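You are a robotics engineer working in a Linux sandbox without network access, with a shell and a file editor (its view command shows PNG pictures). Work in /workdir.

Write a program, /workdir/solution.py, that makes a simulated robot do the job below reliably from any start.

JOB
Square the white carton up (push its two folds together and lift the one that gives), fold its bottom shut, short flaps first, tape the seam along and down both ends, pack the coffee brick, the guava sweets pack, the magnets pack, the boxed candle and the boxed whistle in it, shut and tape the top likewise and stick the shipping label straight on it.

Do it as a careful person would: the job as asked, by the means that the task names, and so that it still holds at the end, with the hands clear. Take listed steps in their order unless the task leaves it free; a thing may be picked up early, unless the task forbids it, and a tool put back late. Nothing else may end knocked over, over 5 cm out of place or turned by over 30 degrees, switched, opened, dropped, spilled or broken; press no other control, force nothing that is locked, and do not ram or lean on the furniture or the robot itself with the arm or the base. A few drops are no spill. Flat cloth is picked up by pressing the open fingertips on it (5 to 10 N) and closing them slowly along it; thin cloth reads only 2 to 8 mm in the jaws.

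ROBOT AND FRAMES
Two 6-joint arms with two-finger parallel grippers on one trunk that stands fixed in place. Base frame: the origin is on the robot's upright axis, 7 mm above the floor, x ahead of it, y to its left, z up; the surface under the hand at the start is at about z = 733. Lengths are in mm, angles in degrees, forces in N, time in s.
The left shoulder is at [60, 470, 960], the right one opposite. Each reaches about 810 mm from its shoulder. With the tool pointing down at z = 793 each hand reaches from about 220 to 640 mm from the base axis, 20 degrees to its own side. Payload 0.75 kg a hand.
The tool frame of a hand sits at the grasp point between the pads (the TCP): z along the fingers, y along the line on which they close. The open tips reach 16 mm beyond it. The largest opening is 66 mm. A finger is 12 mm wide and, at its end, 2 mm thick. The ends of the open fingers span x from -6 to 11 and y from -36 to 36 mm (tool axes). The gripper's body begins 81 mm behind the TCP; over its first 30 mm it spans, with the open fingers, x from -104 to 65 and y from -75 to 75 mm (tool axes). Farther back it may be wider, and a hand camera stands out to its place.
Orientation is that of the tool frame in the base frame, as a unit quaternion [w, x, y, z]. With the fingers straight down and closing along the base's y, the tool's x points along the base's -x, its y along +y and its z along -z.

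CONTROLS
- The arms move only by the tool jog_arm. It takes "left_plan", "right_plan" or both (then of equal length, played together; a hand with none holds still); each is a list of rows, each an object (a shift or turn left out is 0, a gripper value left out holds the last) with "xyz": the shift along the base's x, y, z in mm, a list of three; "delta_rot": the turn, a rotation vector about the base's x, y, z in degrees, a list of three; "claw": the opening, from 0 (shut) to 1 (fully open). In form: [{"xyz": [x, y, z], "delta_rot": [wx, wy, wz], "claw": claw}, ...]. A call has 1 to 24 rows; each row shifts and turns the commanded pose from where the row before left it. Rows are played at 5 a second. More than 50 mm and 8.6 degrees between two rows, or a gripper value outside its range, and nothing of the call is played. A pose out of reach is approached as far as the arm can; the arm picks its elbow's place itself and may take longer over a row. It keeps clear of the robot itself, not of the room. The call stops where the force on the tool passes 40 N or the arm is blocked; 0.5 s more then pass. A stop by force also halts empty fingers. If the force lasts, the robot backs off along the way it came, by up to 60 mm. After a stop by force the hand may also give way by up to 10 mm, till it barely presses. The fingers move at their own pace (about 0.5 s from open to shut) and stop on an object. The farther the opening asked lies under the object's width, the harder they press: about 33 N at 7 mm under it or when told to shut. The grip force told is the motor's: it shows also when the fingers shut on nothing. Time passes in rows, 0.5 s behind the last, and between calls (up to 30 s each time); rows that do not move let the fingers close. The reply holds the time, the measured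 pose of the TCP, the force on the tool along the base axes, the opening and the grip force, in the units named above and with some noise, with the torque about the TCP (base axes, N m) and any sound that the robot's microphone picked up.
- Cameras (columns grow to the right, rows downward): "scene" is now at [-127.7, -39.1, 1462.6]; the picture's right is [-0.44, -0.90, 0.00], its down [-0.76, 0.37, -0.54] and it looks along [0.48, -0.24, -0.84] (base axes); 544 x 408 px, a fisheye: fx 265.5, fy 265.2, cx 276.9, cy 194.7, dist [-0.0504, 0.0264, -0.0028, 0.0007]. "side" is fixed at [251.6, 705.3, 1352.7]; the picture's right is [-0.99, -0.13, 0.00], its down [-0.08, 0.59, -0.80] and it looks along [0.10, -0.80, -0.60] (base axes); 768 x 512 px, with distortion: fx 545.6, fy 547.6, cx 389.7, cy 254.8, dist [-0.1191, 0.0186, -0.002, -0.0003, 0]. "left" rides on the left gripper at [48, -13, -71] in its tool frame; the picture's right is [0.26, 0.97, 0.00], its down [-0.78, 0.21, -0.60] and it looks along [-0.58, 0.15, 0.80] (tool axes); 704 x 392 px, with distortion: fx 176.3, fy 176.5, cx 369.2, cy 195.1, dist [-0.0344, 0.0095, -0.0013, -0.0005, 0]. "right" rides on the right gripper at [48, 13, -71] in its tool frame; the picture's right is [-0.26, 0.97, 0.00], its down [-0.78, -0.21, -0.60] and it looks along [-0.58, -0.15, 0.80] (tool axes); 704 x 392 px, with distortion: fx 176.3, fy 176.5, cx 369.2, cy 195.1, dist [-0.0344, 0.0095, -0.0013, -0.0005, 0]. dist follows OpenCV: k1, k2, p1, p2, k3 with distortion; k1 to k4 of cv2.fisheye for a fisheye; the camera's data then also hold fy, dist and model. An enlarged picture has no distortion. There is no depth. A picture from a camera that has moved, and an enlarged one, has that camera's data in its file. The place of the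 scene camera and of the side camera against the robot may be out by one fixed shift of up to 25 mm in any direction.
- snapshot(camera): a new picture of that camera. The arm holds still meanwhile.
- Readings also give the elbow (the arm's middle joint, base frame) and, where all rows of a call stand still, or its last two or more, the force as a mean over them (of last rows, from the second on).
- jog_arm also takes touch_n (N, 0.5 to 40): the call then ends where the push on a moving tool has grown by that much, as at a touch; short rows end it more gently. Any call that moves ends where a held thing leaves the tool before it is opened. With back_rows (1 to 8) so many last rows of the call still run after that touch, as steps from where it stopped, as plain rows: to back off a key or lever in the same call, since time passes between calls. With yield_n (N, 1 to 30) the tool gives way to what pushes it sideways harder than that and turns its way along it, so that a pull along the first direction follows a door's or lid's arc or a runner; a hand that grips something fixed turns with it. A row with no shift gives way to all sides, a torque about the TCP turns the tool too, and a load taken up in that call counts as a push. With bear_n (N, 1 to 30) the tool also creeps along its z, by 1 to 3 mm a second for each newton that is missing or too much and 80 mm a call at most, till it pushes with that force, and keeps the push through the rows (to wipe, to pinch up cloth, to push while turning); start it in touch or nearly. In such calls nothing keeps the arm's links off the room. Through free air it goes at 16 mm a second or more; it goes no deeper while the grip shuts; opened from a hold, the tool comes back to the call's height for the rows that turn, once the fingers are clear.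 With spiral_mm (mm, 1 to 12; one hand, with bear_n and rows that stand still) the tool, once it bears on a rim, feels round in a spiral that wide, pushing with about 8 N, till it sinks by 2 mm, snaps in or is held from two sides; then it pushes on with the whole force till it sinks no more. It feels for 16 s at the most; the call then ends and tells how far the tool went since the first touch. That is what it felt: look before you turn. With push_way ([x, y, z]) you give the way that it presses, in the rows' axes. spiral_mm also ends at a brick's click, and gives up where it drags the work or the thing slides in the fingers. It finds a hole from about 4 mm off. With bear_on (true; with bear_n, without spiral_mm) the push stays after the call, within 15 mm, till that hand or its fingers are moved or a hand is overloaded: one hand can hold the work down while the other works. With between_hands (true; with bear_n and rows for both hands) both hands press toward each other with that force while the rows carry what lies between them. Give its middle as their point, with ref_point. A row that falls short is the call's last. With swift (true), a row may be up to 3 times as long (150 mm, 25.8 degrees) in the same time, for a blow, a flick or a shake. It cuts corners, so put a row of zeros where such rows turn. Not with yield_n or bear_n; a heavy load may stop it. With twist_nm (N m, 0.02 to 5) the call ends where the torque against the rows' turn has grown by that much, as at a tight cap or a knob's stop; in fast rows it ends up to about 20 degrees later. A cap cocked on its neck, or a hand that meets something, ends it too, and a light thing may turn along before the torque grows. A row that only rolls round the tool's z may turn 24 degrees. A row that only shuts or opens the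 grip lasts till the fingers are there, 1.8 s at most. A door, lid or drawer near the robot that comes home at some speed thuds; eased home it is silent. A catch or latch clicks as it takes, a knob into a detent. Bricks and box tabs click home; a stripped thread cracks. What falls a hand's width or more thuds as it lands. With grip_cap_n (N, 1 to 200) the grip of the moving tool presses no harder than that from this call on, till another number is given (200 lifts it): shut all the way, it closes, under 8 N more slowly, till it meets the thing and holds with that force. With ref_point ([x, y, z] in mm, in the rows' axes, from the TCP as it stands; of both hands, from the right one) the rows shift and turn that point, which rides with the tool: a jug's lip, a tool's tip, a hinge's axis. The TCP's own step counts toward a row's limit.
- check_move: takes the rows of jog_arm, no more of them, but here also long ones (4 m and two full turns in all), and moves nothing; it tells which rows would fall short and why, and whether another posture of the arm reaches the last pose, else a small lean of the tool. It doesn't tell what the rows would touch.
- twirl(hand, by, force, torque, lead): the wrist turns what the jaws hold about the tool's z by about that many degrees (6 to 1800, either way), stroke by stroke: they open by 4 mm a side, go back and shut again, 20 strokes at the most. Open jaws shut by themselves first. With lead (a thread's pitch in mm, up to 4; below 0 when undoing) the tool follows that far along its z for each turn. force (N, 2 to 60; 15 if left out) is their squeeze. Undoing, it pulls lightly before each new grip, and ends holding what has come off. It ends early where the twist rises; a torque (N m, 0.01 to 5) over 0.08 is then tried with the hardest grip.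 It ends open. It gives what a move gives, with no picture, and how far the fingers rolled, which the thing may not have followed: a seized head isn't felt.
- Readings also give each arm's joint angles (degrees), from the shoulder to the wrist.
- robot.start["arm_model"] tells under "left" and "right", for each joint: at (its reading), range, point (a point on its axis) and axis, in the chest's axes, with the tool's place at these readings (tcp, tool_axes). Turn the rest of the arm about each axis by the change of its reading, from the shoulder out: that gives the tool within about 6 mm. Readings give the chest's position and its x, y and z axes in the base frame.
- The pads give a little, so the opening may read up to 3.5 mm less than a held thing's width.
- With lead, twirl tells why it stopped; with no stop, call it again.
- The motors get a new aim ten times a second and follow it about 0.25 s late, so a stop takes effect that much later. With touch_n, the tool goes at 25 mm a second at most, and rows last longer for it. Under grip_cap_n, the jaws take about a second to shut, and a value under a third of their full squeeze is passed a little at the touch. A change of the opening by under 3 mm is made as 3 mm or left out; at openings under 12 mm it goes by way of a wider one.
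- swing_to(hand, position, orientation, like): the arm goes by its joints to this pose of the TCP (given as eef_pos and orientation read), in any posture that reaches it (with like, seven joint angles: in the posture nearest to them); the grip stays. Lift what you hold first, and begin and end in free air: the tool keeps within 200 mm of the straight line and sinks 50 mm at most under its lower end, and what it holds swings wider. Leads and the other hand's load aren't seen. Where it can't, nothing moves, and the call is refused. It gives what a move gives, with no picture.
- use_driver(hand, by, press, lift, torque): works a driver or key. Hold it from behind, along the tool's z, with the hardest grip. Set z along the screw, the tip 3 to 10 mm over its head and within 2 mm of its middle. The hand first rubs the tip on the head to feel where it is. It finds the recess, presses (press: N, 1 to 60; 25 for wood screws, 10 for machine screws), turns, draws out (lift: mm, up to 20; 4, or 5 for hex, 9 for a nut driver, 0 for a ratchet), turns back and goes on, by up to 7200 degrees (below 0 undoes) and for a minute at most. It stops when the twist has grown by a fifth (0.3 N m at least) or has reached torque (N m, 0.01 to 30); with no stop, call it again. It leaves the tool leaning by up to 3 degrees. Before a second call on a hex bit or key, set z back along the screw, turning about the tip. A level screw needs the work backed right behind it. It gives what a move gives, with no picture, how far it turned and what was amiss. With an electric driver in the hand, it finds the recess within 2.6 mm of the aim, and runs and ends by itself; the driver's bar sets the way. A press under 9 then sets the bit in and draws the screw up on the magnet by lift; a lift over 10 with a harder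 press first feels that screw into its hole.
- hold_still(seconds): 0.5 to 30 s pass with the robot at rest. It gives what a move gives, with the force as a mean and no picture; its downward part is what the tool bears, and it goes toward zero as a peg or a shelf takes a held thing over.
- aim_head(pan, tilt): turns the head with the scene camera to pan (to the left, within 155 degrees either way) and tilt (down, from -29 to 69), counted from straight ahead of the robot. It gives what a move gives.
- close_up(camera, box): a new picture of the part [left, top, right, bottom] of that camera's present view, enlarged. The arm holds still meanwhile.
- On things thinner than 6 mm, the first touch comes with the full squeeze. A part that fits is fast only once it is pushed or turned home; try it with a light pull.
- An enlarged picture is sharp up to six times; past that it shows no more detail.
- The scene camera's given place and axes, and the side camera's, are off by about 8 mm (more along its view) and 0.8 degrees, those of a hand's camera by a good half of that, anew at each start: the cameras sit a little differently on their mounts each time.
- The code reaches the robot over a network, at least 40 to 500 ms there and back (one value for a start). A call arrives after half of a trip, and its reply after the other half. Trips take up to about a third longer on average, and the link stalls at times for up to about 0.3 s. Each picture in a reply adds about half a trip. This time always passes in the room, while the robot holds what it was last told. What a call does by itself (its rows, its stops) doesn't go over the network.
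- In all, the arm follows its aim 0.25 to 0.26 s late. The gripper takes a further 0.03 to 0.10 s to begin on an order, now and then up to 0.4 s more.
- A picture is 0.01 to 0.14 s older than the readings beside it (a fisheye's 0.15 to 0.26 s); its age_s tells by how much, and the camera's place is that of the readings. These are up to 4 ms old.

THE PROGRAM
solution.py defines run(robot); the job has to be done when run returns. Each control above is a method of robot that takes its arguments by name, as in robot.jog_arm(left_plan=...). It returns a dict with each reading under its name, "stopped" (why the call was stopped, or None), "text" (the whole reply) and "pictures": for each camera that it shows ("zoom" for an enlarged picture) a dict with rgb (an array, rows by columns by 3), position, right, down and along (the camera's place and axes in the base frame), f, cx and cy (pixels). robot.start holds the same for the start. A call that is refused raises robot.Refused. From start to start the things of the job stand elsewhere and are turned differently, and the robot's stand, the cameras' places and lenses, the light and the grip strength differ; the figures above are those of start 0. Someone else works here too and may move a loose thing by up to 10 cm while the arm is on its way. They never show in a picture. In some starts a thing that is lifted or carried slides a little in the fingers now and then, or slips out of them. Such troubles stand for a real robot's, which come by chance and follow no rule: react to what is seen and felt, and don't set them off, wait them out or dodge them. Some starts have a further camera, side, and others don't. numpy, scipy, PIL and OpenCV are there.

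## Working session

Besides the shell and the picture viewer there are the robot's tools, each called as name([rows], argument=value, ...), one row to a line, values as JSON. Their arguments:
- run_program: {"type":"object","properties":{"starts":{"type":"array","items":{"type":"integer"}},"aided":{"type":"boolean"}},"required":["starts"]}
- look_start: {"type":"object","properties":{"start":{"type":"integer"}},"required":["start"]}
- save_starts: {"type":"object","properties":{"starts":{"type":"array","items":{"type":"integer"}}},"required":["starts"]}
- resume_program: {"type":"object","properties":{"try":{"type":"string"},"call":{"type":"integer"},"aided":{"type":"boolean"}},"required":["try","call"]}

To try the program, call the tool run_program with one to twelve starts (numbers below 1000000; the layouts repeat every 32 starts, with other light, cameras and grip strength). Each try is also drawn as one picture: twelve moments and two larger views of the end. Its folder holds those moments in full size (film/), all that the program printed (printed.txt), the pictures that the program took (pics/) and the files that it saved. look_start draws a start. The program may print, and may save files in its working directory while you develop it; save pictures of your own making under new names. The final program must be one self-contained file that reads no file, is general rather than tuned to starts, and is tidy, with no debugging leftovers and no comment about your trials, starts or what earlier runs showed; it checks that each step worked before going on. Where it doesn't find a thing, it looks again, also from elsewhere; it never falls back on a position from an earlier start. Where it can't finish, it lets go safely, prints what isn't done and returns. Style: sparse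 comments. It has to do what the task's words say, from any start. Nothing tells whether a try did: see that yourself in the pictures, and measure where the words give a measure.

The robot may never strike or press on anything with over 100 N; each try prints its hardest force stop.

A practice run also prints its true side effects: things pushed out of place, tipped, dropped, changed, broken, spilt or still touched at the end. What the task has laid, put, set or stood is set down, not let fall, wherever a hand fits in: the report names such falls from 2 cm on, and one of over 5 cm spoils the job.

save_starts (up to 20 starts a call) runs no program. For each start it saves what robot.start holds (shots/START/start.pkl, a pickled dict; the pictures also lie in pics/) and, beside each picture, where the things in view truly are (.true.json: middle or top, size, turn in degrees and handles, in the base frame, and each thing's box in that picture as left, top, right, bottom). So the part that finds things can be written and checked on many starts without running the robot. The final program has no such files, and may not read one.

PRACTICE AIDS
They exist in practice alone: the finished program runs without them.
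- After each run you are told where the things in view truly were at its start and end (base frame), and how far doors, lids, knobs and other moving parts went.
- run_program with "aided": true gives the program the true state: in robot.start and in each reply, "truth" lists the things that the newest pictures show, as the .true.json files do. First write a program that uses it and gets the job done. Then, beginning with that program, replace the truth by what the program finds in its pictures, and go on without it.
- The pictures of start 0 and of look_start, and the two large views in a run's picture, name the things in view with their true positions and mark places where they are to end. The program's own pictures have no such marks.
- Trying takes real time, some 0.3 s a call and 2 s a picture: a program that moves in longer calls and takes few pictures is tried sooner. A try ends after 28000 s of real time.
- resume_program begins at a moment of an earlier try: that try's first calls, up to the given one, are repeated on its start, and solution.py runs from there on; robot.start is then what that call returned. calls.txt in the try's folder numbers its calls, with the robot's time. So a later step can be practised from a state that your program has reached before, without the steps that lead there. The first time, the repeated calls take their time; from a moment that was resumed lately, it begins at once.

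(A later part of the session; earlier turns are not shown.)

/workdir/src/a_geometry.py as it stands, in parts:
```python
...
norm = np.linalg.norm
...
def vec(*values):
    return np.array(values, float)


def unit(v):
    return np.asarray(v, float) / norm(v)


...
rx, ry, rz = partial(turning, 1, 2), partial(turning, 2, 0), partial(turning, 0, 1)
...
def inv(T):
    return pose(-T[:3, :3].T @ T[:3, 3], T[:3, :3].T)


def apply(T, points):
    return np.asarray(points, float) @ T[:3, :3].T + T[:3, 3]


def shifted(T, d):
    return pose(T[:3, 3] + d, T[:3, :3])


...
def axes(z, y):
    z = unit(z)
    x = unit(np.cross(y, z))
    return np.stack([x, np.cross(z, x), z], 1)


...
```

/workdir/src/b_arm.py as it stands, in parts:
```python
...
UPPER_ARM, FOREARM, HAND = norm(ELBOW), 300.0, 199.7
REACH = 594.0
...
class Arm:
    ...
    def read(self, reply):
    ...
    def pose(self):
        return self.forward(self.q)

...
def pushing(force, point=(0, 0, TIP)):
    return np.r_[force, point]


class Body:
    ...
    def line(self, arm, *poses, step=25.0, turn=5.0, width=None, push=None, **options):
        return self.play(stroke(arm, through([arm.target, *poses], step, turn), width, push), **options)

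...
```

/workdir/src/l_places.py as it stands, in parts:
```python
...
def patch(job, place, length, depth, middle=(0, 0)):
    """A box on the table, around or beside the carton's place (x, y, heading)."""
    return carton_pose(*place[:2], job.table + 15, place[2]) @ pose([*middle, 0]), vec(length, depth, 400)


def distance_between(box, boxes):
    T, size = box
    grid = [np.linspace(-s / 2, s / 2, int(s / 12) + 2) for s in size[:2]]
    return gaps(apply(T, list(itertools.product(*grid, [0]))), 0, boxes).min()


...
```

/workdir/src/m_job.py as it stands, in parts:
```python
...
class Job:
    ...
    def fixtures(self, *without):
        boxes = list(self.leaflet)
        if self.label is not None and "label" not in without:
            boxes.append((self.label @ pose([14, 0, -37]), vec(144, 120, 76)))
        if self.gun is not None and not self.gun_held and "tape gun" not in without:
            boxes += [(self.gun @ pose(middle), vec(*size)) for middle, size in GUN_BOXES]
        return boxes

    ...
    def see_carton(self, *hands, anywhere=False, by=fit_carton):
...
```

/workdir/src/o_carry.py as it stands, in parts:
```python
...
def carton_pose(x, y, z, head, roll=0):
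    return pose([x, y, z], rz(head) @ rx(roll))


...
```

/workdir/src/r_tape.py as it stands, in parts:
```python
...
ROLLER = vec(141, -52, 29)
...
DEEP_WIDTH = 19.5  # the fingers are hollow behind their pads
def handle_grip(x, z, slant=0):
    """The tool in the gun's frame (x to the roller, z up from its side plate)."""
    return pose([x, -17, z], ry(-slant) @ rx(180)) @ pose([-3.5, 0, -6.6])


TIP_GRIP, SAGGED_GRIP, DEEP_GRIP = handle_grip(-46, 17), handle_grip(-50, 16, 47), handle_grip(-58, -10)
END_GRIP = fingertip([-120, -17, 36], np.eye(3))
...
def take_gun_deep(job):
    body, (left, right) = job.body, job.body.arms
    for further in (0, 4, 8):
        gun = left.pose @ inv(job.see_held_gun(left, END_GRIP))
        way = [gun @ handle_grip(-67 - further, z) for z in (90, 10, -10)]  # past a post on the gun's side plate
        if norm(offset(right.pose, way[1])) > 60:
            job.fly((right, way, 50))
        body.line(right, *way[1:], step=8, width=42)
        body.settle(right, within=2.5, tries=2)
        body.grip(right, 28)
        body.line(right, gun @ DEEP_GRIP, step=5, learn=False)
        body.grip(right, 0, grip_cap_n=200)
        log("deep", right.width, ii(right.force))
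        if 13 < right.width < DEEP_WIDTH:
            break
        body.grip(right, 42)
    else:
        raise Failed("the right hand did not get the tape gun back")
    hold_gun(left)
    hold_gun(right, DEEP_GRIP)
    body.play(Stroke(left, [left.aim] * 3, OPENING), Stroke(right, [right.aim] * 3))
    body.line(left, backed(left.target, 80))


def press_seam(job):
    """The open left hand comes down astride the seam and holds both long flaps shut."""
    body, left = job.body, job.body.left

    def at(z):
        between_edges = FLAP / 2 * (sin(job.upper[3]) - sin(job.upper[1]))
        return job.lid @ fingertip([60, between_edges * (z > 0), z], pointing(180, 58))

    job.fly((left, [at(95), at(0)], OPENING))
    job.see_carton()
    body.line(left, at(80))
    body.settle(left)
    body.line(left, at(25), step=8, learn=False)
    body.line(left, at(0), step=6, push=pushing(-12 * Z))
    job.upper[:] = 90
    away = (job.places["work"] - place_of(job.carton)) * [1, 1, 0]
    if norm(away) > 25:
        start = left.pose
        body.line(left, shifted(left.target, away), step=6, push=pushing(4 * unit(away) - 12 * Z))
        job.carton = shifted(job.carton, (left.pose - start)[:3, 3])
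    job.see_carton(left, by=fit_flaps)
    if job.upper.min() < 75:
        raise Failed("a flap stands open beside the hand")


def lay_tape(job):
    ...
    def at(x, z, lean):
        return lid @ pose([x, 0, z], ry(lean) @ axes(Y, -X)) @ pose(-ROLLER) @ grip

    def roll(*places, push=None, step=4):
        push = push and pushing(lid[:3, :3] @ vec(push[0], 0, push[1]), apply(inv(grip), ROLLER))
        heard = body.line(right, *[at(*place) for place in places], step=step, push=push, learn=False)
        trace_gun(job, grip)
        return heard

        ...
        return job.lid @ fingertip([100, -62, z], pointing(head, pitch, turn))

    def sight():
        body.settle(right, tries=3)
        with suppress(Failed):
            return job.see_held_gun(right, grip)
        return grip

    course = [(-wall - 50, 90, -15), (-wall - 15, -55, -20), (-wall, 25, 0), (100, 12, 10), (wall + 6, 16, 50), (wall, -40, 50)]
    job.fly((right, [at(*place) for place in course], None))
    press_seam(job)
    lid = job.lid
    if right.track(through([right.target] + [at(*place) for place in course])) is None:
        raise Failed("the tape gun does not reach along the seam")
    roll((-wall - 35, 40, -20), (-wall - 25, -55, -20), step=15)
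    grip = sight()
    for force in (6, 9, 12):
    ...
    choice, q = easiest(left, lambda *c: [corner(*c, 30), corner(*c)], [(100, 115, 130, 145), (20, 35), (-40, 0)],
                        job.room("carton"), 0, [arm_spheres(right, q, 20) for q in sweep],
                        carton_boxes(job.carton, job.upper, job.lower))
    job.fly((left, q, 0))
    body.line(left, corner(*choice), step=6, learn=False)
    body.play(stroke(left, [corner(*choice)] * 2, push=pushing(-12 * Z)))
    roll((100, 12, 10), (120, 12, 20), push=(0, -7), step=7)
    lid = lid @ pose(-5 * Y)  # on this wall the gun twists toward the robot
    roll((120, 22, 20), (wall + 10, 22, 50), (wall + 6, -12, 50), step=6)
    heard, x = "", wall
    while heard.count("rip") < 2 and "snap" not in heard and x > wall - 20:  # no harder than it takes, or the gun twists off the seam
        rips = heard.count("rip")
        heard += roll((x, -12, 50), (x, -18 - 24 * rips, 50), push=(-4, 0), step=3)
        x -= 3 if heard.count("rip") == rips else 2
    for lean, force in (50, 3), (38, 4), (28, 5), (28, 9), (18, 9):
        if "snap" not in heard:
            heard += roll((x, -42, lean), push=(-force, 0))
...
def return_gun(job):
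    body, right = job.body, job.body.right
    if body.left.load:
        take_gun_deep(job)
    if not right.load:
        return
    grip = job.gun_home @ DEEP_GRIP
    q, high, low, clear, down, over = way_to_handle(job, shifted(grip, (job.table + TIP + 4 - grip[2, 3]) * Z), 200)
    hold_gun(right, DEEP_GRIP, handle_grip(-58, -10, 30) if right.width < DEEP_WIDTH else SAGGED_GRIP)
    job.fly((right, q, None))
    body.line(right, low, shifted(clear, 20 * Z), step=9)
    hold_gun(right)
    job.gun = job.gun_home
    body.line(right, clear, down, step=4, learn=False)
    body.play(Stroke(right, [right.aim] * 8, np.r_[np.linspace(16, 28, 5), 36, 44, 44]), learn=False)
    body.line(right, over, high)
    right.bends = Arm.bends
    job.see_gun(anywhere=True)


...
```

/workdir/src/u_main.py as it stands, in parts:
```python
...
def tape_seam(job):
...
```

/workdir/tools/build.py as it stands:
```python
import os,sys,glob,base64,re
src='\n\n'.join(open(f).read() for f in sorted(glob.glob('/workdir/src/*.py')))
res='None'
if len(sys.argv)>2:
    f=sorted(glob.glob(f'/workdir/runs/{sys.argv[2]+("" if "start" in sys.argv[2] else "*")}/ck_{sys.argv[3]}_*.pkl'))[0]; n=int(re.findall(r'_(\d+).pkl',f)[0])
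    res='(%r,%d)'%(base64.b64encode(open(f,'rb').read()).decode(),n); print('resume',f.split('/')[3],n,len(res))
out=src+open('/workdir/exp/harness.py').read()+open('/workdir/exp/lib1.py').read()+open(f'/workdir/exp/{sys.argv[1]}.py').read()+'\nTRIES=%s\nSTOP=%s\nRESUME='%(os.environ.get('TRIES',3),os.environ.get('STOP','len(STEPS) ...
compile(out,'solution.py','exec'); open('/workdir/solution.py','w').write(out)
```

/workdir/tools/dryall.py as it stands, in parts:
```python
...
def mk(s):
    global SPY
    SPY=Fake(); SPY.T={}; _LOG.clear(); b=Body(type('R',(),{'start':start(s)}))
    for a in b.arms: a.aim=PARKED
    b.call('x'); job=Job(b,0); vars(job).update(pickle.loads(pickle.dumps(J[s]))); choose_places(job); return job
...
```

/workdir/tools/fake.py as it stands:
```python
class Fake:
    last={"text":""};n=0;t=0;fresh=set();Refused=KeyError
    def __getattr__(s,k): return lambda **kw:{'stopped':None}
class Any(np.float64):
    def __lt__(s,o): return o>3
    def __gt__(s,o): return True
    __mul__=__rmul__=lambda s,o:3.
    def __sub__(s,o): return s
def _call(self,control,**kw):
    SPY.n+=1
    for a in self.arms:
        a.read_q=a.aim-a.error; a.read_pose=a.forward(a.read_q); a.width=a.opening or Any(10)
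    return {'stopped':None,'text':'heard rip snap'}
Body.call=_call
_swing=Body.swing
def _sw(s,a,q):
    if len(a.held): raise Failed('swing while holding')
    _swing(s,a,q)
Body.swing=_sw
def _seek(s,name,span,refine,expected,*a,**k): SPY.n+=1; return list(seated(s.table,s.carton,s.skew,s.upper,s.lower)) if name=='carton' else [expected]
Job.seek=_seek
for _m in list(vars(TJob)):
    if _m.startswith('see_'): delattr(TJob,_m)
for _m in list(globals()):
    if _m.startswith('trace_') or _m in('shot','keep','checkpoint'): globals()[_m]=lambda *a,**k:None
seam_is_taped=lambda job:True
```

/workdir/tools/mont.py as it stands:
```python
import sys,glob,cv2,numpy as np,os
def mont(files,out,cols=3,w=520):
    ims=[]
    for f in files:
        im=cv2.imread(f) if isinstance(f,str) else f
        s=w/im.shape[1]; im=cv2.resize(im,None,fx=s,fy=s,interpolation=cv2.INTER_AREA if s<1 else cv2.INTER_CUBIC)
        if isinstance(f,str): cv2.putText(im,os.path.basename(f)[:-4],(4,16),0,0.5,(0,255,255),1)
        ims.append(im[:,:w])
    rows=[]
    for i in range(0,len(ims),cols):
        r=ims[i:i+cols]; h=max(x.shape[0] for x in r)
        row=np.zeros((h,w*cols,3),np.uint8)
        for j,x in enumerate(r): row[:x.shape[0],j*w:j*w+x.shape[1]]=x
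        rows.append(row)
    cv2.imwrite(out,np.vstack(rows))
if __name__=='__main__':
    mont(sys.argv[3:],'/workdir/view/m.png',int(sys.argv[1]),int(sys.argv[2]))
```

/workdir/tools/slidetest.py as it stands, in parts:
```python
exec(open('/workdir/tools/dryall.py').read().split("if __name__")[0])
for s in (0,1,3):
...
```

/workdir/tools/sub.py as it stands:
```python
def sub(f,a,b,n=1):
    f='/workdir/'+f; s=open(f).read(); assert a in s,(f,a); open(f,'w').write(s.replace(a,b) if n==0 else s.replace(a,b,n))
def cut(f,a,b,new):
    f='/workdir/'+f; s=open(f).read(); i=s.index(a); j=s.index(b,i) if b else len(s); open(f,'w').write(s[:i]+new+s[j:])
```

```bash
cd /workdir && grep -vE "see_carton|easiest|see_gun" runs/095_start76/log.txt | cut -c1-130 | sed -E 's/ t[0-9]+//'; python3 tools/mont.py 3 420 runs/095_start76/v_*deep.jpg runs/095_start76/v_*deepl.jpg
```

```text
465 see_held_gun 67/74 roller err (-2 1 6) slid (0 6 -1 -1 -16 -1) 21.80
473 CHECKPOINT passed real 56
474 see_held_gun 57/72 roller err (-1 -2 6) slid (0 6 0 1 5 -2) 21.80
478 e [-0.4 -1.6  2.   0.1  0.2 -0. ]
479 deep -64 -22 13.40 (1 -1 3)
495 aim (-161 0 -55) read (-164 -1 -54) true (-159 9 -61) F (0 -1 -2) 13.40 (1 1 -1)
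499 see_held_gun 87/104 roller err (-3 1 2) slid (-10 4 -2 -1 3 0) 13.40
500 aim (-138 0 -75) read (-137 1 -74) true (-140 -3 -76) F (-1 0 -1) 13.40 (1 1 -1)
501 aim (-128 0 -75) read (-132 -1 -75) true (-136 -4 -79) F (-3 -1 -4) 13.60 (1 1 -1)
502 aim (-128 0 -75) read (-131 -1 -75) true (-135 -2 -78) F (-4 -1 -2) 13.60 (1 1 -1)
503 aim (-128 0 -75) read (-127 0 -74) true (-137 -4 -81) F (-6 -2 0) 14.20 (1 1 -1)
504 aim (-128 0 -75) read (-118 0 -71) true (-135 -3 -83) F (-5 -1 -2) 15.80 (1 1 -1)
505 aim (-128 0 -75) read (-112 2 -69) true (-136 -4 -84) F (-5 -1 -3) 17.00 (1 1 -1)
506 aim (-186 0 90) read (-186 0 94) true (-189 -4 89) F (0 -1 -9) 13.40 (1 1 -1)
514 see_held_gun 63/74 roller err (-1 2 4) slid (2 2 1 1 -1 -1) 13.40
519 left 21.80
522 see_held_gun 72/84 roller err (-2 2 3) slid (-2 2 1 0 0 0) 21.80
526 e [-1.5  0.8 -0.7 -0.2  0.1  0.1]
527 deep -68 -30 11.90 (2 3 3)
547 aim (-161 0 -55) read (-161 1 -55) true (-158 4 -58) F (-1 0 0) 11.90 (0 1 -1)
548 see_held_gun 89/108 roller err (1 -1 0) slid (-4 1 1 -1 1 0) 11.90
549 aim (-138 0 -75) read (-139 0 -75) true (-139 1 -75) F (-1 -1 -1) 11.90 (0 1 -1)
550 aim (-128 0 -75) read (-135 -1 -77) true (-135 -3 -77) F (-4 -1 -1) 11.90 (0 1 -1)
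551 aim (-128 0 -75) read (-134 -1 -77) true (-136 -2 -78) F (-4 0 -2) 12.00 (0 1 -1)
552 aim (-128 0 -75) read (-131 -1 -76) true (-136 -1 -79) F (-6 1 0) 12.50 (0 1 -1)
553 aim (-128 0 -75) read (-124 0 -74) true (-136 1 -81) F (-7 -1 -2) 13.90 (0 1 -1)
554 aim (-128 0 -75) read (-116 2 -71) true (-136 0 -84) F (-6 0 0) 15.60 (0 1 -1)
555 aim (-186 0 90) read (-188 0 92) true (-186 -1 89) F (-1 -1 -7) 11.90 (0 1 -1)
563 see_held_gun 57/69 roller err (0 -2 2) slid (1 2 -1 2 0 0) 11.90
569 left 21.80
572 see_held_gun 69/82 roller err (-1 -1 4) slid (0 3 0 1 0 0) 21.80
577 e [-2.  -0.3 -3.7 -0.1  0.4  0.2]
578 deep -58 -10 16.10 (-1 0 2)
594 aim (-161 0 -55) read (-164 0 -57) true (-161 0 -56) F (-1 -1 0) 16.00 (2 1 -2)
597 see_held_gun 82/97 roller err (4 -3 -3) slid (-2 -1 2 0 0 -1) 16.00
598 aim (-138 0 -75) read (-139 0 -74) true (-135 4 -71) F (-1 0 0) 16.00 (2 1 -2)
599 aim (-128 0 -75) read (-136 0 -77) true (-136 3 -76) F (-5 -1 -2) 16.10 (2 1 -2)
600 aim (-128 0 -75) read (-133 1 -77) true (-134 3 -76) F (-5 0 -3) 16.60 (2 1 -2)
601 aim (-128 0 -75) read (-126 2 -75) true (-134 5 -79) F (-5 0 -2) 17.60 (2 1 -2)
602 aim (-128 0 -75) read (-118 3 -73) true (-136 6 -82) F (-5 -1 -3) 19.00 (2 1 -2)
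603 aim (-128 0 -75) read (-112 4 -72) true (-135 9 -84) F (-6 0 -3) 19.70 (2 1 -2)
604 aim (-186 0 90) read (-185 -1 94) true (-183 9 94) F (-1 -1 -8) 15.80 (2 1 -2)
611 see_held_gun 58/67 roller err (1 -3 1) slid (0 3 -2 5 3 0) 15.80
617 left 21.80
619 END real 345
```

View /workdir/view/m.png

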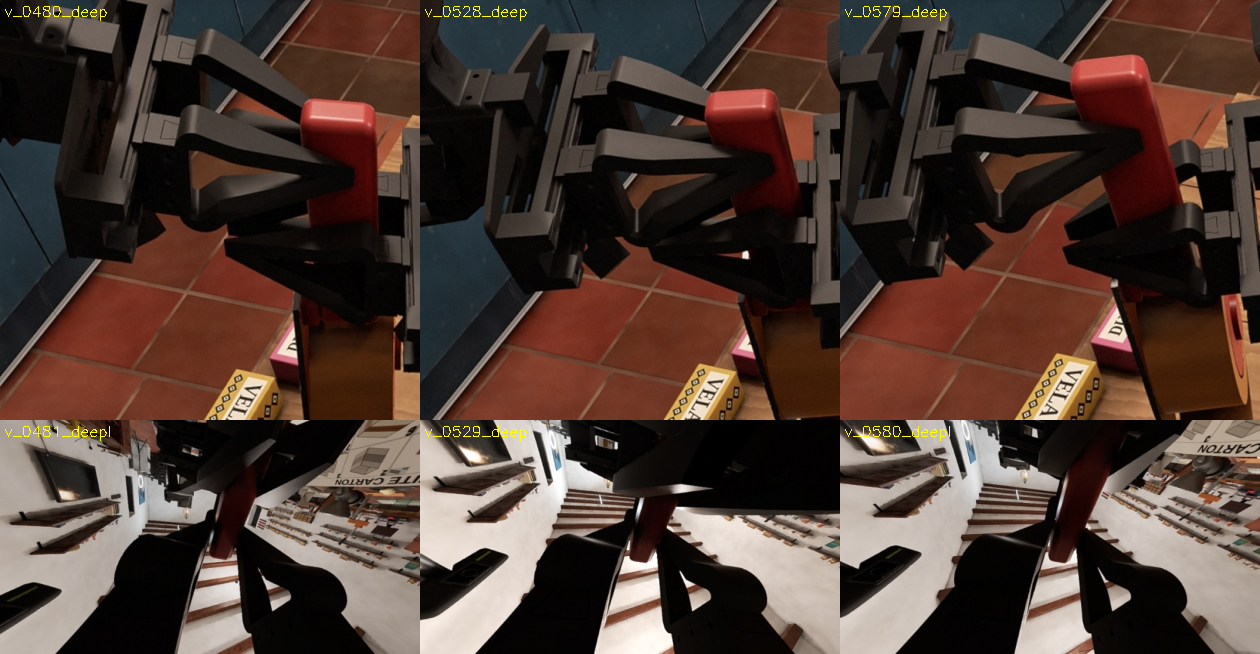

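```bash
cd /workdir && python3 - <<'E'
exec(open('tools/sub.py').read())
f='src/r_tape.py'
sub(f,"handle_grip(-50, 16, 47), handle_grip(-58, -10)","handle_grip(-50, 16, 47), handle_grip(-65, -28)")
sub(f,"way = [gun @ handle_grip(-67 - further, z) for z in (90, 10, -10)]","way = [gun @ handle_grip(-73 - further, z) for z in (90, 10, -28)]")
sub(f,"if 13 < right.width < DEEP_WIDTH:","if 9 < right.width < 14 + further:")
sub(f,"for further in (0, 4, 8):","for further in (0, 2, 4):")
sub(f,"handle_grip(-58, -10, 30)","handle_grip(-65, -28, 25)")
sub(f,"[right.aim] * 8, np.r_[np.linspace(16, 28, 5), 36, 44, 44]","[right.aim] * 16, np.repeat([13, 16, 19, 22, 25, 28, 36, 44], 2)")
E
cat > exp/e2.py <<'E'
def main(robot,st):
    b,job,k=st
    tape_seam(job)
E
python3 tools/build.py e2 095_start76 passed; (STOP=6 timeout 500 python3 tools/dryall.py 2>&1 | grep -E "FAIL|tape")
```

```text
resume 095_start76 473 30268
2: 223c room+5 FAIL tape1: Failed('the right arm does not reach') tape_seam:44>lay_tape:254>roll:212
4: 142c FAIL tape1: Failed('the right arm does not reach') tape_seam:44>lay_tape:254>roll:212
7: 173c room+2 FAIL tape1: Failed('the right arm does not reach') tape_seam:44>lay_tape:254>roll:212
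10: 203c room+4 FAIL tape1: Failed('the right arm does not reach') tape_seam:44>lay_tape:254>roll:212
12: 217c room+5 FAIL tape1: Failed('the right arm does not reach') tape_seam:44>lay_tape:254>roll:212
13: 177c room+2 FAIL tape1: Failed('the right arm does not reach') tape_seam:44>lay_tape:254>roll:212
20: 142c FAIL tape1: Failed('the right arm does not reach') tape_seam:44>lay_tape:254>roll:212
21: 147c FAIL tape1: Failed('the right arm does not reach') tape_seam:44>lay_tape:254>roll:212
27: 166c room+2 FAIL tape1: Failed('the right arm does not reach') tape_seam:44>lay_tape:254>roll:212
```

resume_program(try="095_start76", call=473, aided=true)

```text
start 76: the program ran to its end; ended at 788 s after 20 calls; force stops 0; side effects: order carton back bottom is still touched; order carton front bottom is still touched; order gun is still touched; picture: runs/096_start76/film.png
truly, at the start (base frame, mm): white carton middle [340.0, -211.0, 750.0], turned -110.0 degrees; coffee brick middle [266.0, 66.0, 766.0], turned -103.0 degrees; white carton inside top [298.0, -196.0, 836.0], turned -110.0 degrees; guava sweets pack middle [370.0, 64.0, 763.0], turned 152.0 degrees; magnets pack middle [504.0, 181.0, 760.0], turned -166.0 degrees; boxed candle middle [518.0, 39.0, 767.0], turned 136.0 degrees; boxed whistle middle [536.0, -272.0, 765.0], turned -9.0 degrees; shipping label middle [441.0, -425.0, 823.0], turned -114.0 degrees; label feeder middle [465.0, -435.0, 785.0], turned -114.0 degrees; white carton back top flap middle [371.0, -403.0, 760.0], turned to 0.0 degrees (shut 90.0, open 0.0); white carton front top flap middle [429.0, -243.0, 750.0], turned to 0.0 degrees (shut 90.0, open 0.0); white carton back wall middle [282.0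, -371.0, 760.0], turned to 178.0 degrees (shut 90.0, open 0.0); white carton left top flap middle [437.0, -209.0, 757.0], turned to 0.0 degrees (shut 90.0, open 0.0); white carton left bottom flap middle [268.0, -147.0, 757.0], turned to 0.0 degrees (shut 90.0, open 0.0); white carton left wall middle [352.0, -178.0, 757.0], turned to 2.0 degrees (shut 90.0, open 0.0); white carton front bottom flap middle [252.0, -179.0, 750.0], turned to 0.0 degrees (shut 90.0, open 0.0)
truly, at the end (base frame, mm): white carton middle [318.0, -126.0, 884.0], turned -72.0 degrees; coffee brick middle [342.0, 326.0, 766.0], turned 164.0 degrees; white carton inside top [401.0, -100.0, 929.0], turned -72.0 degrees; guava sweets pack middle [568.0, 264.0, 763.0], turned -16.0 degrees; magnets pack middle [584.0, -91.0, 760.0], turned 90.0 degrees; boxed candle middle [460.0, 318.0, 767.0], turned 165.0 degrees; boxed whistle middle [536.0, -272.0, 765.0], turned -9.0 degrees; shipping label middle [440.0, -426.0, 823.0], turned -113.0 degrees; white carton left bottom flap middle [376.0, -28.0, 931.0], turned to 90.0 degrees (shut 90.0, open 0.0); white carton front bottom flap middle [359.0, -113.0, 935.0], turned to 90.2 degrees (shut 90.0, open 0.0); white carton back bottom flap middle [444.0, -93.0, 935.0], turned to 90.3 degrees (shut 90.0, open 0.0); white carton left wall middle [364.0, 13.0, 884.0], turned to 87.7 degrees (shut 90.0, open 0.0); red tape gun middle [496.0, -357.0, 1142.0], turned 132.0 degrees; white carton back wall middle [485.0, -79.0, 884.0], turned to 92.3 degrees (shut 90.0, open 0.0); white carton right bottom flap middle [427.0, -177.0, 931.0], turned to 90.0 degrees (shut 90.0, open 0.0); white carton left top flap middle [364.0, 13.0, 795.0], turned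 to 0.0 degrees (shut 90.0, open 0.0)
truly, parts that move: white carton back top flap turns from 90 (shut) to 0 (open) degrees: 0 at the start, 0 to 0 on the way, 0 at the end; white carton front top flap turns from 90 (shut) to 0 (open) degrees: 0 at the start, 0 to 0 on the way, 0 at the end; white carton back wall turns from 90 (shut) to 0 (open) degrees: 178 at the start, 92.3 to 178 on the way, 92.3 at the end; white carton left top flap turns from 90 (shut) to 0 (open) degrees: 0 at the start, 0 to 0 on the way, 0 at the end; white carton left bottom flap turns from 90 (shut) to 0 (open) degrees: 0 at the start, 0 to 90 on the way, 90 at the end; white carton left wall turns from 90 (shut) to 0 (open) degrees: 2 at the start, 2 to 87.7 on the way, 87.7 at the end; white carton front bottom flap turns from 90 (shut) to 0 (open) degrees: 0 at the start, 0 to 90.2 on the way, 90.2 at the end; white carton right wall turns from 90 (shut) to 0 (open) degrees: 87.7 at the start, 87.7 to 87.7 on the way, 87.7 at the end
Failed('the tape gun does not reach along the seam')
```

```bash
cd /workdir && cat > /tmp/a.py <<'E'
exec(open('/workdir/tools/load.py').read())
sh=vec(60,-470,960)
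def d(grip,place,top,x,z,lean):
    lid=carton_pose(*place[:2],top,place[2]); T=lid @ pose([x, -5, z], ry(lean) @ axes(Y, -X)) @ pose(-ROLLER) @ grip
    return norm(T[:3,3]-HAND*T[:3,2]-sh)
for x in 315,355,395:
  for y in -170,-140,-110:
    p=(x,y,108+(y+140)/7)
    print(x,y,*[[round(d(g,p,745+h,146,22,l)) for g,l in ((handle_grip(-58,-10),50),(DEEP_GRIP,50),(DEEP_GRIP,45),(DEEP_GRIP,30))]+[round(d(DEEP_GRIP,p,745+h,142,-12,45))] for h in (189,109)])
E
python3 /tmp/a.py
```

```text
315 -170 [555, 566, 556, 522, 543] [538, 549, 537, 497, 529]
315 -140 [566, 578, 568, 534, 556] [550, 562, 550, 511, 542]
315 -110 [577, 590, 580, 547, 568] [561, 573, 562, 523, 554]
355 -170 [558, 571, 561, 528, 548] [542, 554, 543, 504, 534]
355 -140 [569, 582, 572, 540, 560] [552, 565, 554, 516, 546]
355 -110 [578, 592, 583, 551, 570] [562, 576, 565, 528, 557]
395 -170 [565, 578, 569, 537, 557] [549, 562, 551, 514, 543]
395 -140 [574, 588, 579, 548, 566] [558, 572, 561, 524, 553]
395 -110 [582, 597, 588, 558, 576] [567, 581, 570, 535, 563]
```

```bash
cd /workdir && python3 - <<'E'
exec(open('tools/sub.py').read())
f='src/r_tape.py'
sub(f,"(100, 12, 10), (wall + 6, 16, 50), (wall, -40, 50)]","(100, 12, 10), (wall + 12, 22, 40), (wall + 6, -12, 50)]")
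sub(f,"roll((120, 22, 20), (wall + 10, 22, 50), (wall + 6, -12, 50), step=6)","roll((120, 22, 20), *course[4:], step=6)")
E
python3 tools/build.py e2 095_start76 passed; (STOP=6 timeout 500 python3 tools/dryall.py 2>&1 | grep -E "FAIL|tape")
```

```text
resume 095_start76 473 30268
```

resume_program(try="095_start76", call=473, aided=true)

```text
start 76: the program ran to its end; ended at 788 s after 20 calls; force stops 0; side effects: order carton back bottom is still touched; order carton front bottom is still touched; order gun is still touched; picture: runs/097_start76/film.png
truly, at the start (base frame, mm): white carton middle [340.0, -211.0, 750.0], turned -110.0 degrees; coffee brick middle [266.0, 66.0, 766.0], turned -103.0 degrees; white carton inside top [298.0, -196.0, 836.0], turned -110.0 degrees; guava sweets pack middle [370.0, 64.0, 763.0], turned 152.0 degrees; magnets pack middle [504.0, 181.0, 760.0], turned -166.0 degrees; boxed candle middle [518.0, 39.0, 767.0], turned 136.0 degrees; boxed whistle middle [536.0, -272.0, 765.0], turned -9.0 degrees; shipping label middle [441.0, -425.0, 823.0], turned -114.0 degrees; label feeder middle [465.0, -435.0, 785.0], turned -114.0 degrees; white carton back top flap middle [371.0, -403.0, 760.0], turned to 0.0 degrees (shut 90.0, open 0.0); white carton front top flap middle [429.0, -243.0, 750.0], turned to 0.0 degrees (shut 90.0, open 0.0); white carton back wall middle [282.0, -371.0, 760.0], turned to 178.0 degrees (shut 90.0, open 0.0); white carton left top flap middle [437.0, -209.0, 757.0], turned to 0.0 degrees (shut 90.0, open 0.0); white carton left bottom flap middle [268.0, -147.0, 757.0], turned to 0.0 degrees (shut 90.0, open 0.0); white carton left wall middle [352.0, -178.0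, 757.0], turned to 2.0 degrees (shut 90.0, open 0.0); white carton front bottom flap middle [252.0, -179.0, 750.0], turned to 0.0 degrees (shut 90.0, open 0.0)
truly, at the end (base frame, mm): white carton middle [320.0, -126.0, 884.0], turned -72.0 degrees; coffee brick middle [342.0, 326.0, 766.0], turned 164.0 degrees; white carton inside top [402.0, -99.0, 929.0], turned -72.0 degrees; guava sweets pack middle [568.0, 264.0, 763.0], turned -16.0 degrees; magnets pack middle [584.0, -91.0, 760.0], turned 90.0 degrees; boxed candle middle [460.0, 318.0, 767.0], turned 165.0 degrees; boxed whistle middle [536.0, -272.0, 765.0], turned -9.0 degrees; shipping label middle [440.0, -426.0, 823.0], turned -113.0 degrees; white carton left bottom flap middle [378.0, -28.0, 931.0], turned to 90.0 degrees (shut 90.0, open 0.0); white carton front bottom flap middle [361.0, -113.0, 935.0], turned to 90.2 degrees (shut 90.0, open 0.0); white carton left wall middle [366.0, 14.0, 884.0], turned to 87.7 degrees (shut 90.0, open 0.0); white carton back bottom flap middle [446.0, -92.0, 935.0], turned to 90.3 degrees (shut 90.0, open 0.0); red tape gun middle [497.0, -358.0, 1144.0], turned 131.0 degrees; white carton back wall middle [487.0, -79.0, 884.0], turned to 92.3 degrees (shut 90.0, open 0.0); white carton right bottom flap middle [429.0, -177.0, 931.0], turned to 90.0 degrees (shut 90.0, open 0.0); white carton left top flap middle [366.0, 14.0, 794.0], turned to 0.0 degrees (shut 90.0, open 0.0)
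truly, parts that move: white carton back top flap turns from 90 (shut) to 0 (open) degrees: 0 at the start, 0 to 0 on the way, 0 at the end; white carton front top flap turns from 90 (shut) to 0 (open) degrees: 0 at the start, 0 to 0 on the way, 0 at the end; white carton back wall turns from 90 (shut) to 0 (open) degrees: 178 at the start, 92.3 to 178 on the way, 92.3 at the end; white carton left top flap turns from 90 (shut) to 0 (open) degrees: 0 at the start, 0 to 0 on the way, 0 at the end; white carton left bottom flap turns from 90 (shut) to 0 (open) degrees: 0 at the start, 0 to 90 on the way, 90 at the end; white carton left wall turns from 90 (shut) to 0 (open) degrees: 2 at the start, 2 to 87.7 on the way, 87.7 at the end; white carton front bottom flap turns from 90 (shut) to 0 (open) degrees: 0 at the start, 0 to 90.2 on the way, 90.2 at the end; white carton back bottom flap turns from 90 (shut) to 0 (open) degrees: 46.1 at the start, 46.1 to 90.3 on the way, 90.3 at the end
Failed('the tape gun does not reach along the seam')
```

```bash
cd /workdir && grep -vE "see_carton|easiest" runs/097_start76/log.txt | cut -c1-130 | sed -E 's/ t[0-9]+//' | head -50
```

```text
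474 see_held_gun 59/73 roller err (-2 -2 6) slid (0 6 0 1 5 -2) 21.80
480 deep 12.60 (1 -1 6)
493 GAVE UP Failed('the tape gun does not reach along the seam') main:2850>tape_seam:2576>lay_tape:2131
493 END real 49
```

```bash
cd /workdir && cat tools/wmap.py; cat > /tmp/a.py <<'E'
__name__='x'
exec(open('/workdir/tools/dryall.py').read())
for s in range(32):
    job=mk(s); p=job.places['work']; F=job.fixtures()
    r=[round(min(distance_between(b,[a]) for b in F)) for a in (patch(job, p, 250, 180), patch(job, p, 110, 80, (-175, 0)))]
    print(s,p[:2],*r,end=' | ')
E
python3 /tmp/a.py; cat src/p_flaps.py
```

```text
exec(open('/workdir/tools/load.py').read())
L,R=arms()
def ok(a,C,P,bends=(1,-1)):
    P=[C@T for T in P]
    for bnd in bends:
        q=a.joints(P,bnd)
        if q is not None and np.abs(q[:,4]).min()>9 and np.abs(np.diff(q,axis=0)).max(initial=0)<45 and np.minimum(q-JOINT_MIN,JOINT_MAX-q)[:,3:].min()>2: return True
    return False
wall=136
at=lambda x,z,lean: pose([x,0,z+52.5], ry(lean) @ axes(Y, -X)) @ pose(-ROLLER) @ DEEP_GRIP
th=lambda P:[P[0]]+through(P,50,12)
far=partial(long_flap_pinch,-1); near=partial(long_flap_pinch,1)
steps={'s':(R,[th([short_flap_push(-1,10,0,15),short_flap_push(-1,10,122),left_flap_pull(22,14),left_flap_pull(102)])],(1,-1)),
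'f':(R,[th([shifted(far(0,20),45*Z),far(0),far(35),far(70),far(70,70)])],(1,-1)),
'n':(L,[th([near(0,70),near(0),near(35),near(70)])],(1,-1)),
'p':(L,[th([near_flap_push(30,25),near_flap_push(60),near_flap_push(90)])],(1,-1)),
'1':(R,[th([at(-wall-25,-48,-20),at(-wall,25,0)])],(-1,)),
'2':(R,[th([at(100,12,10),at(wall+10,22,50),at(wall+8,-4,50),at(wall,-36,50)])],(-1,)),
'b':(L,[[fingertip([100,-62,52.5],pointing(*c))] for c in itertools.product((100,115,130),(20,35),(-40,0))],(1,-1))}
if __name__=='__main__':
  ys=range(-40,-241,-20)
  for h in (80,88,96,104,112,118):
    print('h',h,*['%5d'%y for y in ys])
    for x in (440,410,380,350,320,290):
        print('%5d'%x,*['%5s'%(''.join(k for k,(a,PP,bn) in steps.items() if not all(any(ok(a,carton_pose(x,y,z,h),P,bn) for P in PP) for z in(735+52.5,748+137))) or '.') for y in ys])
0 (365, -140) 78 82 | 1 (345, -170) 56 16 | 2 (315, -110) 110 14 | 3 (315, -140) 21 -22 | 4 (315, -110) 46 -5 | 5 (355, -160) 91 31 | 6 (315, -150) 28 28 | 7 (315, -110) 33 31 | 8 (365, -140) 108 83 | 9 (365, -140) 110 110 | 10 (335, -110) 52 13 | 11 (365, -140) 37 55 | 12 (315, -110) 110 26 | 13 (365, -110) -11 -23 | 14 (365, -140) 110 110 | 15 (365, -140) 70 58 | 16 (365, -140) 109 44 | 17 (335, -130) 31 34 | 18 (375, -140) 86 63 | 19 (315, -150) 35 -5 | 20 (325, -110) 88 14 | 21 (315, -110) 61 9 | 22 (365, -140) 110 48 | 23 (335, -130) 42 31 | 24 (365, -140) 36 39 | 25 (355, -140) 33 28 | 26 (315, -160) 36 24 | 27 (345, -110) 80 25 | 28 (365, -140) 110 56 | 29 (345, -150) 42 30 | 30 (365, -140) 74 53 | 31 (365, -140) 104 102 | # ---------------------------------------------------------------- folding the upper flaps

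CREASED = 39


def on_flap(k, fold, place, end=1):
    """A point in the carton's frame, given as (off the flap's outer face, along its hinge, from its hinge)."""
    return apply(hinge(k, end) @ pose(R=ry(-fold)), vec(*place) + BOARD / 2 * X)


def short_flap_push(side, lean, fold, off=0):
    point = on_flap(1 - side, fold, (off, -22 * side, np.interp(fold, [90, 110], [68, 76])))
    return fingertip(point, ry(side * lean) @ rx(-20) @ rz(-90) @ DOWN, 33 * side)


def left_flap_pull(fold, off=0):
    return fingertip(on_flap(0, fold, (off, -38, np.interp(fold, [40, 90], [70, 60]))), ry(-30) @ rx(-8) @ rz(-90) @ DOWN, 33)


def long_flap_pinch(side, pitch, fold, back=0, beyond=0):
    """The left hand takes the near long flap by its left edge, the right hand the far one by its right edge."""
    crease = pose([0, side * HALF_WIDTH, HALF_HEIGHT], rx(side * fold))
    return backed(crease @ fingertip([side * 88, 0, 60 + beyond], pointing(90 + 90 * side, pitch)), back)


def near_flap_push(fold, off=0):
    return fingertip(on_flap(1, fold, (off, -60, 53)), pointing(180, 58), -33)


def crease_short_flaps(job):
    """Both at once, so that the carton stays where it is."""
    body = job.body

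    def way(arm, lean):
        folds = np.linspace(job.upper[1 - arm.side], 90, 16)
        before = short_flap_push(arm.side, lean, folds[0], 15)
        pushes = [short_flap_push(arm.side, lean, fold) for fold in folds]
        return [job.carton @ T for T in from_above(before, 45) + pushes + [shifted(pushes[-1], 100 * Z)]]

    ways = {a: easiest(a, partial(way, a), [(28, 36)], job.room("carton"), OPENING) for a in body.arms}
    job.fly(*[(a, q, OPENING) for a, (_, q) in ways.items()])
    job.see_carton()
    body.play(*[stroke(a, through([a.target, *way(a, *choice)], 14)) for a, (choice, _) in ways.items()])
    job.upper[::2] = 47
    job.see_carton()


def fold_flaps(job):
    """Folds the short flaps, then the long ones, and leaves them creased."""
    body, (left, right) = job.body, job.body.arms
    near, right_flap_push = partial(long_flap_pinch, 1, 10), partial(short_flap_push, -1, 10)

    def far_way(pitch):
        return [job.carton @ long_flap_pinch(-1, pitch, *at) for at in ((first[3], 8, 42), first[3:], (35,), (70,), (70, 70))]

    def sweep(arm, way, start, end, push=None):
        folds = np.linspace(start, end, int(abs(end - start) / 5.5) + 2)
        body.play(stroke(arm, [frames[arm] @ way(a) for a in folds], push=push), learn=False)

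    def line(arm, *poses, step=12):
        body.line(arm, *[frames[arm] @ T for T in poses], step=step)

    def fly(*goals):
        job.fly(*[(arm, [job.carton @ T for T in poses], width) for arm, poses, width in goals])
        job.see_carton()
        frames.update({arm: job.carton for arm, _, _ in goals})

    def pinch(arm, T):
        line(arm, T)
        body.grip(arm, 0, grip_cap_n=200)
        if not 1 < arm.width < 9:
            raise Failed(f"the {arm.name} hand missed its flap")

    if job.upper[0] < 32:
        crease_short_flaps(job)
    first, frames = np.maximum(job.upper - [15, 0, 15, 0], 0), {}
    to_near = left, [near(first[1], 70), near(first[1]), near(35), near(70)], 50
    to_short = right, [shifted(right_flap_push(first[2], 15), 45 * Z), right_flap_push(90), left_flap_pull(first[0], 14), left_flap_pull(95)], OPENING
    fly(to_near, *[to_short] * int(first[1] < 25))
    pinch(left, near(first[1]))
    if first[1] < 25:
        line(right, right_flap_push(first[2], 15))
        sweep(right, right_flap_push, first[2], 122)
        line(right, shifted(right_flap_push(122), 140 * Z), *from_above(left_flap_pull(first[0], 14), 30), step=25)
        sweep(right, left_flap_pull, first[0], 102)
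        job.upper[::2] = 95
        job.see_carton(by=fit_flaps)
        if job.upper[::2].min() < 55:
            raise Failed("a short flap stands open")
        sweep(left, near, first[1], 36)
        line(right, shifted(left_flap_pull(95), vec(-20, -5, 60)), shifted(left_flap_pull(95), vec(-70, -10, 135)), step=25)
    sweep(left, near, max(first[1], 36), 70)
    job.upper[:3] = 89, 68, 89
    (pitch,), q = easiest(right, far_way, [(10, 18, 25)], job.room("carton"), 50, enough=9)
    job.fly((right, q, 50))
    far, frames[right] = partial(long_flap_pinch, -1, pitch), job.see_carton()
    pinch(right, far(first[3]))
    sweep(right, far, first[3], 70)
    sweep(left, near, 70, 45)
    body.grip(left, 20)
    line(left, near(45, 70))
    job.upper[1::2] = 35, 69
    fly((left, [near_flap_push(30, 25), near_flap_push(30), near_flap_push(60), near_flap_push(90)], OPENING))
    line(left, near_flap_push(30, 5))
    sweep(left, near_flap_push, 30, 68)
    body.grip(right, 14)
    line(right, far(70, 70))
    sweep(left, near_flap_push, 68, 90, pushing(-12 * Z))
    trace_flaps(job, "shut")
    line(left, shifted(near_flap_push(90), 100 * Z), step=15)
    job.upper[1::2] = 48
    job.see_carton(left, right, by=fit_flaps)
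    if job.upper.min() < CREASED:
        raise Failed("the long flaps spring open too far")
```

```bash
cd /workdir && python3 - <<'E'
exec(open('tools/sub.py').read())
f='src/r_tape.py'
sub(f,'''def press_seam(job):
    """The open left hand comes down astride the seam and holds both long flaps shut."""''','''def press_seam(job, farthest):
    """The open left hand comes down astride the seam, and slides the carton till the right hand reaches the farthest pose."""''')
cut(f,'''    if norm(away) > 25:''','''    job.see_carton(left, by=fit_flaps)''','''    away *= norm(away) > 25
    for _ in range(4):
        lack = norm(apply(job.lid @ farthest, -HAND * Z) + away - body.right.shoulder) + 7 - REACH
        away -= (lack > 0) * (lack + 4) * job.lid[:3, 0]
        if norm(away) < 3:
            break
        start = left.pose
        body.line(left, shifted(left.target, away), step=6, push=pushing(4 * unit(away) - 12 * Z))
        job.carton, away = shifted(job.carton, (left.pose - start)[:3, 3]), 0 * away
''')
sub(f,"    press_seam(job)\n","    press_seam(job, inv(lid) @ at(*course[-1]))\n")
E
python3 tools/build.py e2 095_start76 passed; (STOP=6 timeout 500 python3 tools/dryall.py 12 13 27 0 2>&1 )
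```

```text
resume 095_start76 473 30268
12: 232c room+5
13: 191c room+2
27: 180c room+2
0: 198c room+3
```

resume_program(try="095_start76", call=473, aided=true)

```text
start 76: the program ran to its end; ended at 901 s after 65 calls; force stops 0; side effects: none; picture: runs/098_start76/film.png
truly, at the start (base frame, mm): white carton middle [340.0, -211.0, 750.0], turned -110.0 degrees; coffee brick middle [266.0, 66.0, 766.0], turned -103.0 degrees; white carton inside top [298.0, -196.0, 836.0], turned -110.0 degrees; guava sweets pack middle [370.0, 64.0, 763.0], turned 152.0 degrees; magnets pack middle [504.0, 181.0, 760.0], turned -166.0 degrees; boxed candle middle [518.0, 39.0, 767.0], turned 136.0 degrees; boxed whistle middle [536.0, -272.0, 765.0], turned -9.0 degrees; shipping label middle [441.0, -425.0, 823.0], turned -114.0 degrees; label feeder middle [465.0, -435.0, 785.0], turned -114.0 degrees; white carton back top flap middle [371.0, -403.0, 760.0], turned to 0.0 degrees (shut 90.0, open 0.0); white carton front top flap middle [429.0, -243.0, 750.0], turned to 0.0 degrees (shut 90.0, open 0.0); white carton back wall middle [282.0, -371.0, 760.0], turned to 178.0 degrees (shut 90.0, open 0.0); white carton left top flap middle [437.0, -209.0, 757.0], turned to 0.0 degrees (shut 90.0, open 0.0); white carton left bottom flap middle [268.0, -147.0, 757.0], turned to 0.0 degrees (shut 90.0, open 0.0); white carton left wall middle [352.0, -178.0, 757.0], turned to 2.0 degrees (shut 90.0, open 0.0); white carton front bottom flap middle [252.0, -179.0, 750.0], turned to 0.0 degrees (shut 90.0, open 0.0)
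truly, at the end (base frame, mm): white carton middle [328.0, -153.0, 884.0], turned -72.0 degrees; coffee brick middle [342.0, 326.0, 766.0], turned 164.0 degrees; white carton inside top [411.0, -126.0, 929.0], turned -72.0 degrees; guava sweets pack middle [568.0, 264.0, 763.0], turned -16.0 degrees; magnets pack middle [584.0, -91.0, 760.0], turned 90.0 degrees; boxed candle middle [460.0, 318.0, 767.0], turned 165.0 degrees; boxed whistle middle [536.0, -272.0, 765.0], turned -9.0 degrees; shipping label middle [440.0, -426.0, 823.0], turned -113.0 degrees; white carton left wall middle [374.0, -13.0, 884.0], turned to 87.7 degrees (shut 90.0, open 0.0); white carton right bottom flap middle [438.0, -203.0, 931.0], turned to 90.0 degrees (shut 90.0, open 0.0); white carton left bottom flap middle [386.0, -55.0, 931.0], turned to 90.0 degrees (shut 90.0, open 0.0); white carton right wall middle [450.0, -245.0, 884.0], turned to 87.7 degrees (shut 90.0, open 0.0); white carton back bottom flap middle [454.0, -118.0, 935.0], turned to 90.3 degrees (shut 90.0, open 0.0); white carton front bottom flap middle [369.0, -139.0, 935.0], turned to 90.2 degrees (shut 90.0, open 0.0); white carton left top flap middle [374.0, -13.0, 795.0], turned to 0.0 degrees (shut 90.0, open 0.0); white carton right top flap middle [449.0, -245.0, 795.0], turned to -0.0 degrees (shut 90.0, open 0.0)
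truly, parts that move: white carton back top flap turns from 90 (shut) to 0 (open) degrees: 0 at the start, 0 to 1.5 on the way, 1.2 at the end; white carton front top flap turns from 90 (shut) to 0 (open) degrees: 0 at the start, 0 to 0 on the way, 0 at the end; white carton back wall turns from 90 (shut) to 0 (open) degrees: 178 at the start, 92.3 to 178 on the way, 92.3 at the end; white carton left top flap turns from 90 (shut) to 0 (open) degrees: 0 at the start, 0 to 0 on the way, 0 at the end; white carton left bottom flap turns from 90 (shut) to 0 (open) degrees: 0 at the start, 0 to 90 on the way, 90 at the end; white carton left wall turns from 90 (shut) to 0 (open) degrees: 2 at the start, 2 to 87.7 on the way, 87.7 at the end; white carton front bottom flap turns from 90 (shut) to 0 (open) degrees: 0 at the start, 0 to 90.3 on the way, 90.2 at the end; white carton back bottom flap turns from 90 (shut) to 0 (open) degrees: 46.1 at the start, 46.1 to 90.3 on the way, 90.3 at the end
Failed('the tape does not cover the seam and both ends')
```

```bash
cd /workdir && grep -vE "easiest" runs/098_start76/log.txt | cut -c1-130 | sed -E 's/ t[0-9]+//' | head -50
```

```text
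474 see_held_gun 59/73 roller err (-2 -2 6) slid (0 6 0 1 5 -2) 21.80
480 deep 12.40 (4 4 6)
487 see_carton 80/107 at (397 -107 108) err (0 0 1 0) skew 4 (89 42 89 47) W88 B[89 89 45 46] T[0? 0? 0? 2?]
495 see_carton 94/122 at (409 -133 109) err (-1 0 1 1) skew 4 (90 90 90 91) W88 B[90 90 90 90] T[0 0? 0? 2?]
496 aim (-161 0 -55) read (-162 0 -57) true (-156 19 -64) F (0 -1 -1) 12.40 (1 0 -1)
500 see_held_gun 83/98 roller err (-4 0 2) slid (-12 5 -3 -4 4 -1) 12.40
501 aim (-138 0 -55) read (-138 0 -52) true (-140 -5 -55) F (0 1 -1) 12.40 (1 0 -1)
502 TEXT ['heard: rip']
502 aim (-128 0 -8) read (-127 -2 -6) true (-137 -4 -12) F (-5 -2 -10) 13.00 (1 0 -1)
504 aim (-106 0 26) read (-108 0 29) true (-112 -4 28) F (-1 4 -6) 12.40 (1 0 -1)
507 see_held_gun 85/109 roller err (-3 -2 2) slid (0 -4 0 0 0 0) 12.40
508 aim (-106 0 12) read (-107 -1 13) true (-106 -2 12) F (0 0 0) 12.40 (1 0 -1)
509 TEXT ['heard: rip, rip, rip']
509 aim (-35 0 12) read (-41 -3 13) true (-40 -5 11) F (-4 3 5) 12.40 (0 0 -1)
515 TEXT ['heard: rip, rip, rip, rip']
516 TEXT ['heard: rip']
516 aim (120 0 12) read (118 0 12) true (119 -1 11) F (-6 3 2) 12.40 (-1 0 -1)
518 aim (142 -5 -12) read (144 -4 -9) true (145 -7 -12) F (-10 6 -4) 12.40 (-1 0 -1)
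519 TEXT ['heard: rip']
519 aim (136 -5 -18) read (134 -4 -27) true (138 -4 -32) F (13 -6 -4) 12.70 (-1 0 -1)
520 TEXT ['heard: rip']
520 aim (134 -5 -42) read (132 -5 -40) true (136 -6 -45) F (5 0 -2) 13.00 (0 0 -1)
521 TEXT ['heard: rip']
521 aim (132 -5 -42) read (132 -4 -47) true (137 -4 -53) F (14 -6 -5) 13.00 (0 0 -1)
522 TEXT ['heard: snap']
522 aim (132 -5 -42) read (132 -4 -49) true (142 -5 -56) F (13 -7 -5) 13.30 (-1 0 -1)
523 aim (161 -5 70) read (161 -5 66) true (165 -5 63) F (1 0 -7) 12.40 (-1 0 -1)
533 see_gun 109/116 (0 1 -0; 0.3)
535 see_carton 61/80 at (409 -133 108) err (1 0 1 0) skew 4 (90 90 90 91) W88 B[90 90 90 90] T[0 0 0? 1?]
538 tape (42 43 43 41 41 38 0 0 38 38) (24 26 32 37 40 40 0 0 46 47) (41 43 45 51 9 -3 48 1 0 0)
538 GAVE UP Failed('the tape does not cover the seam and both ends') main:2855>tape_seam:2587
538 END real 211
```

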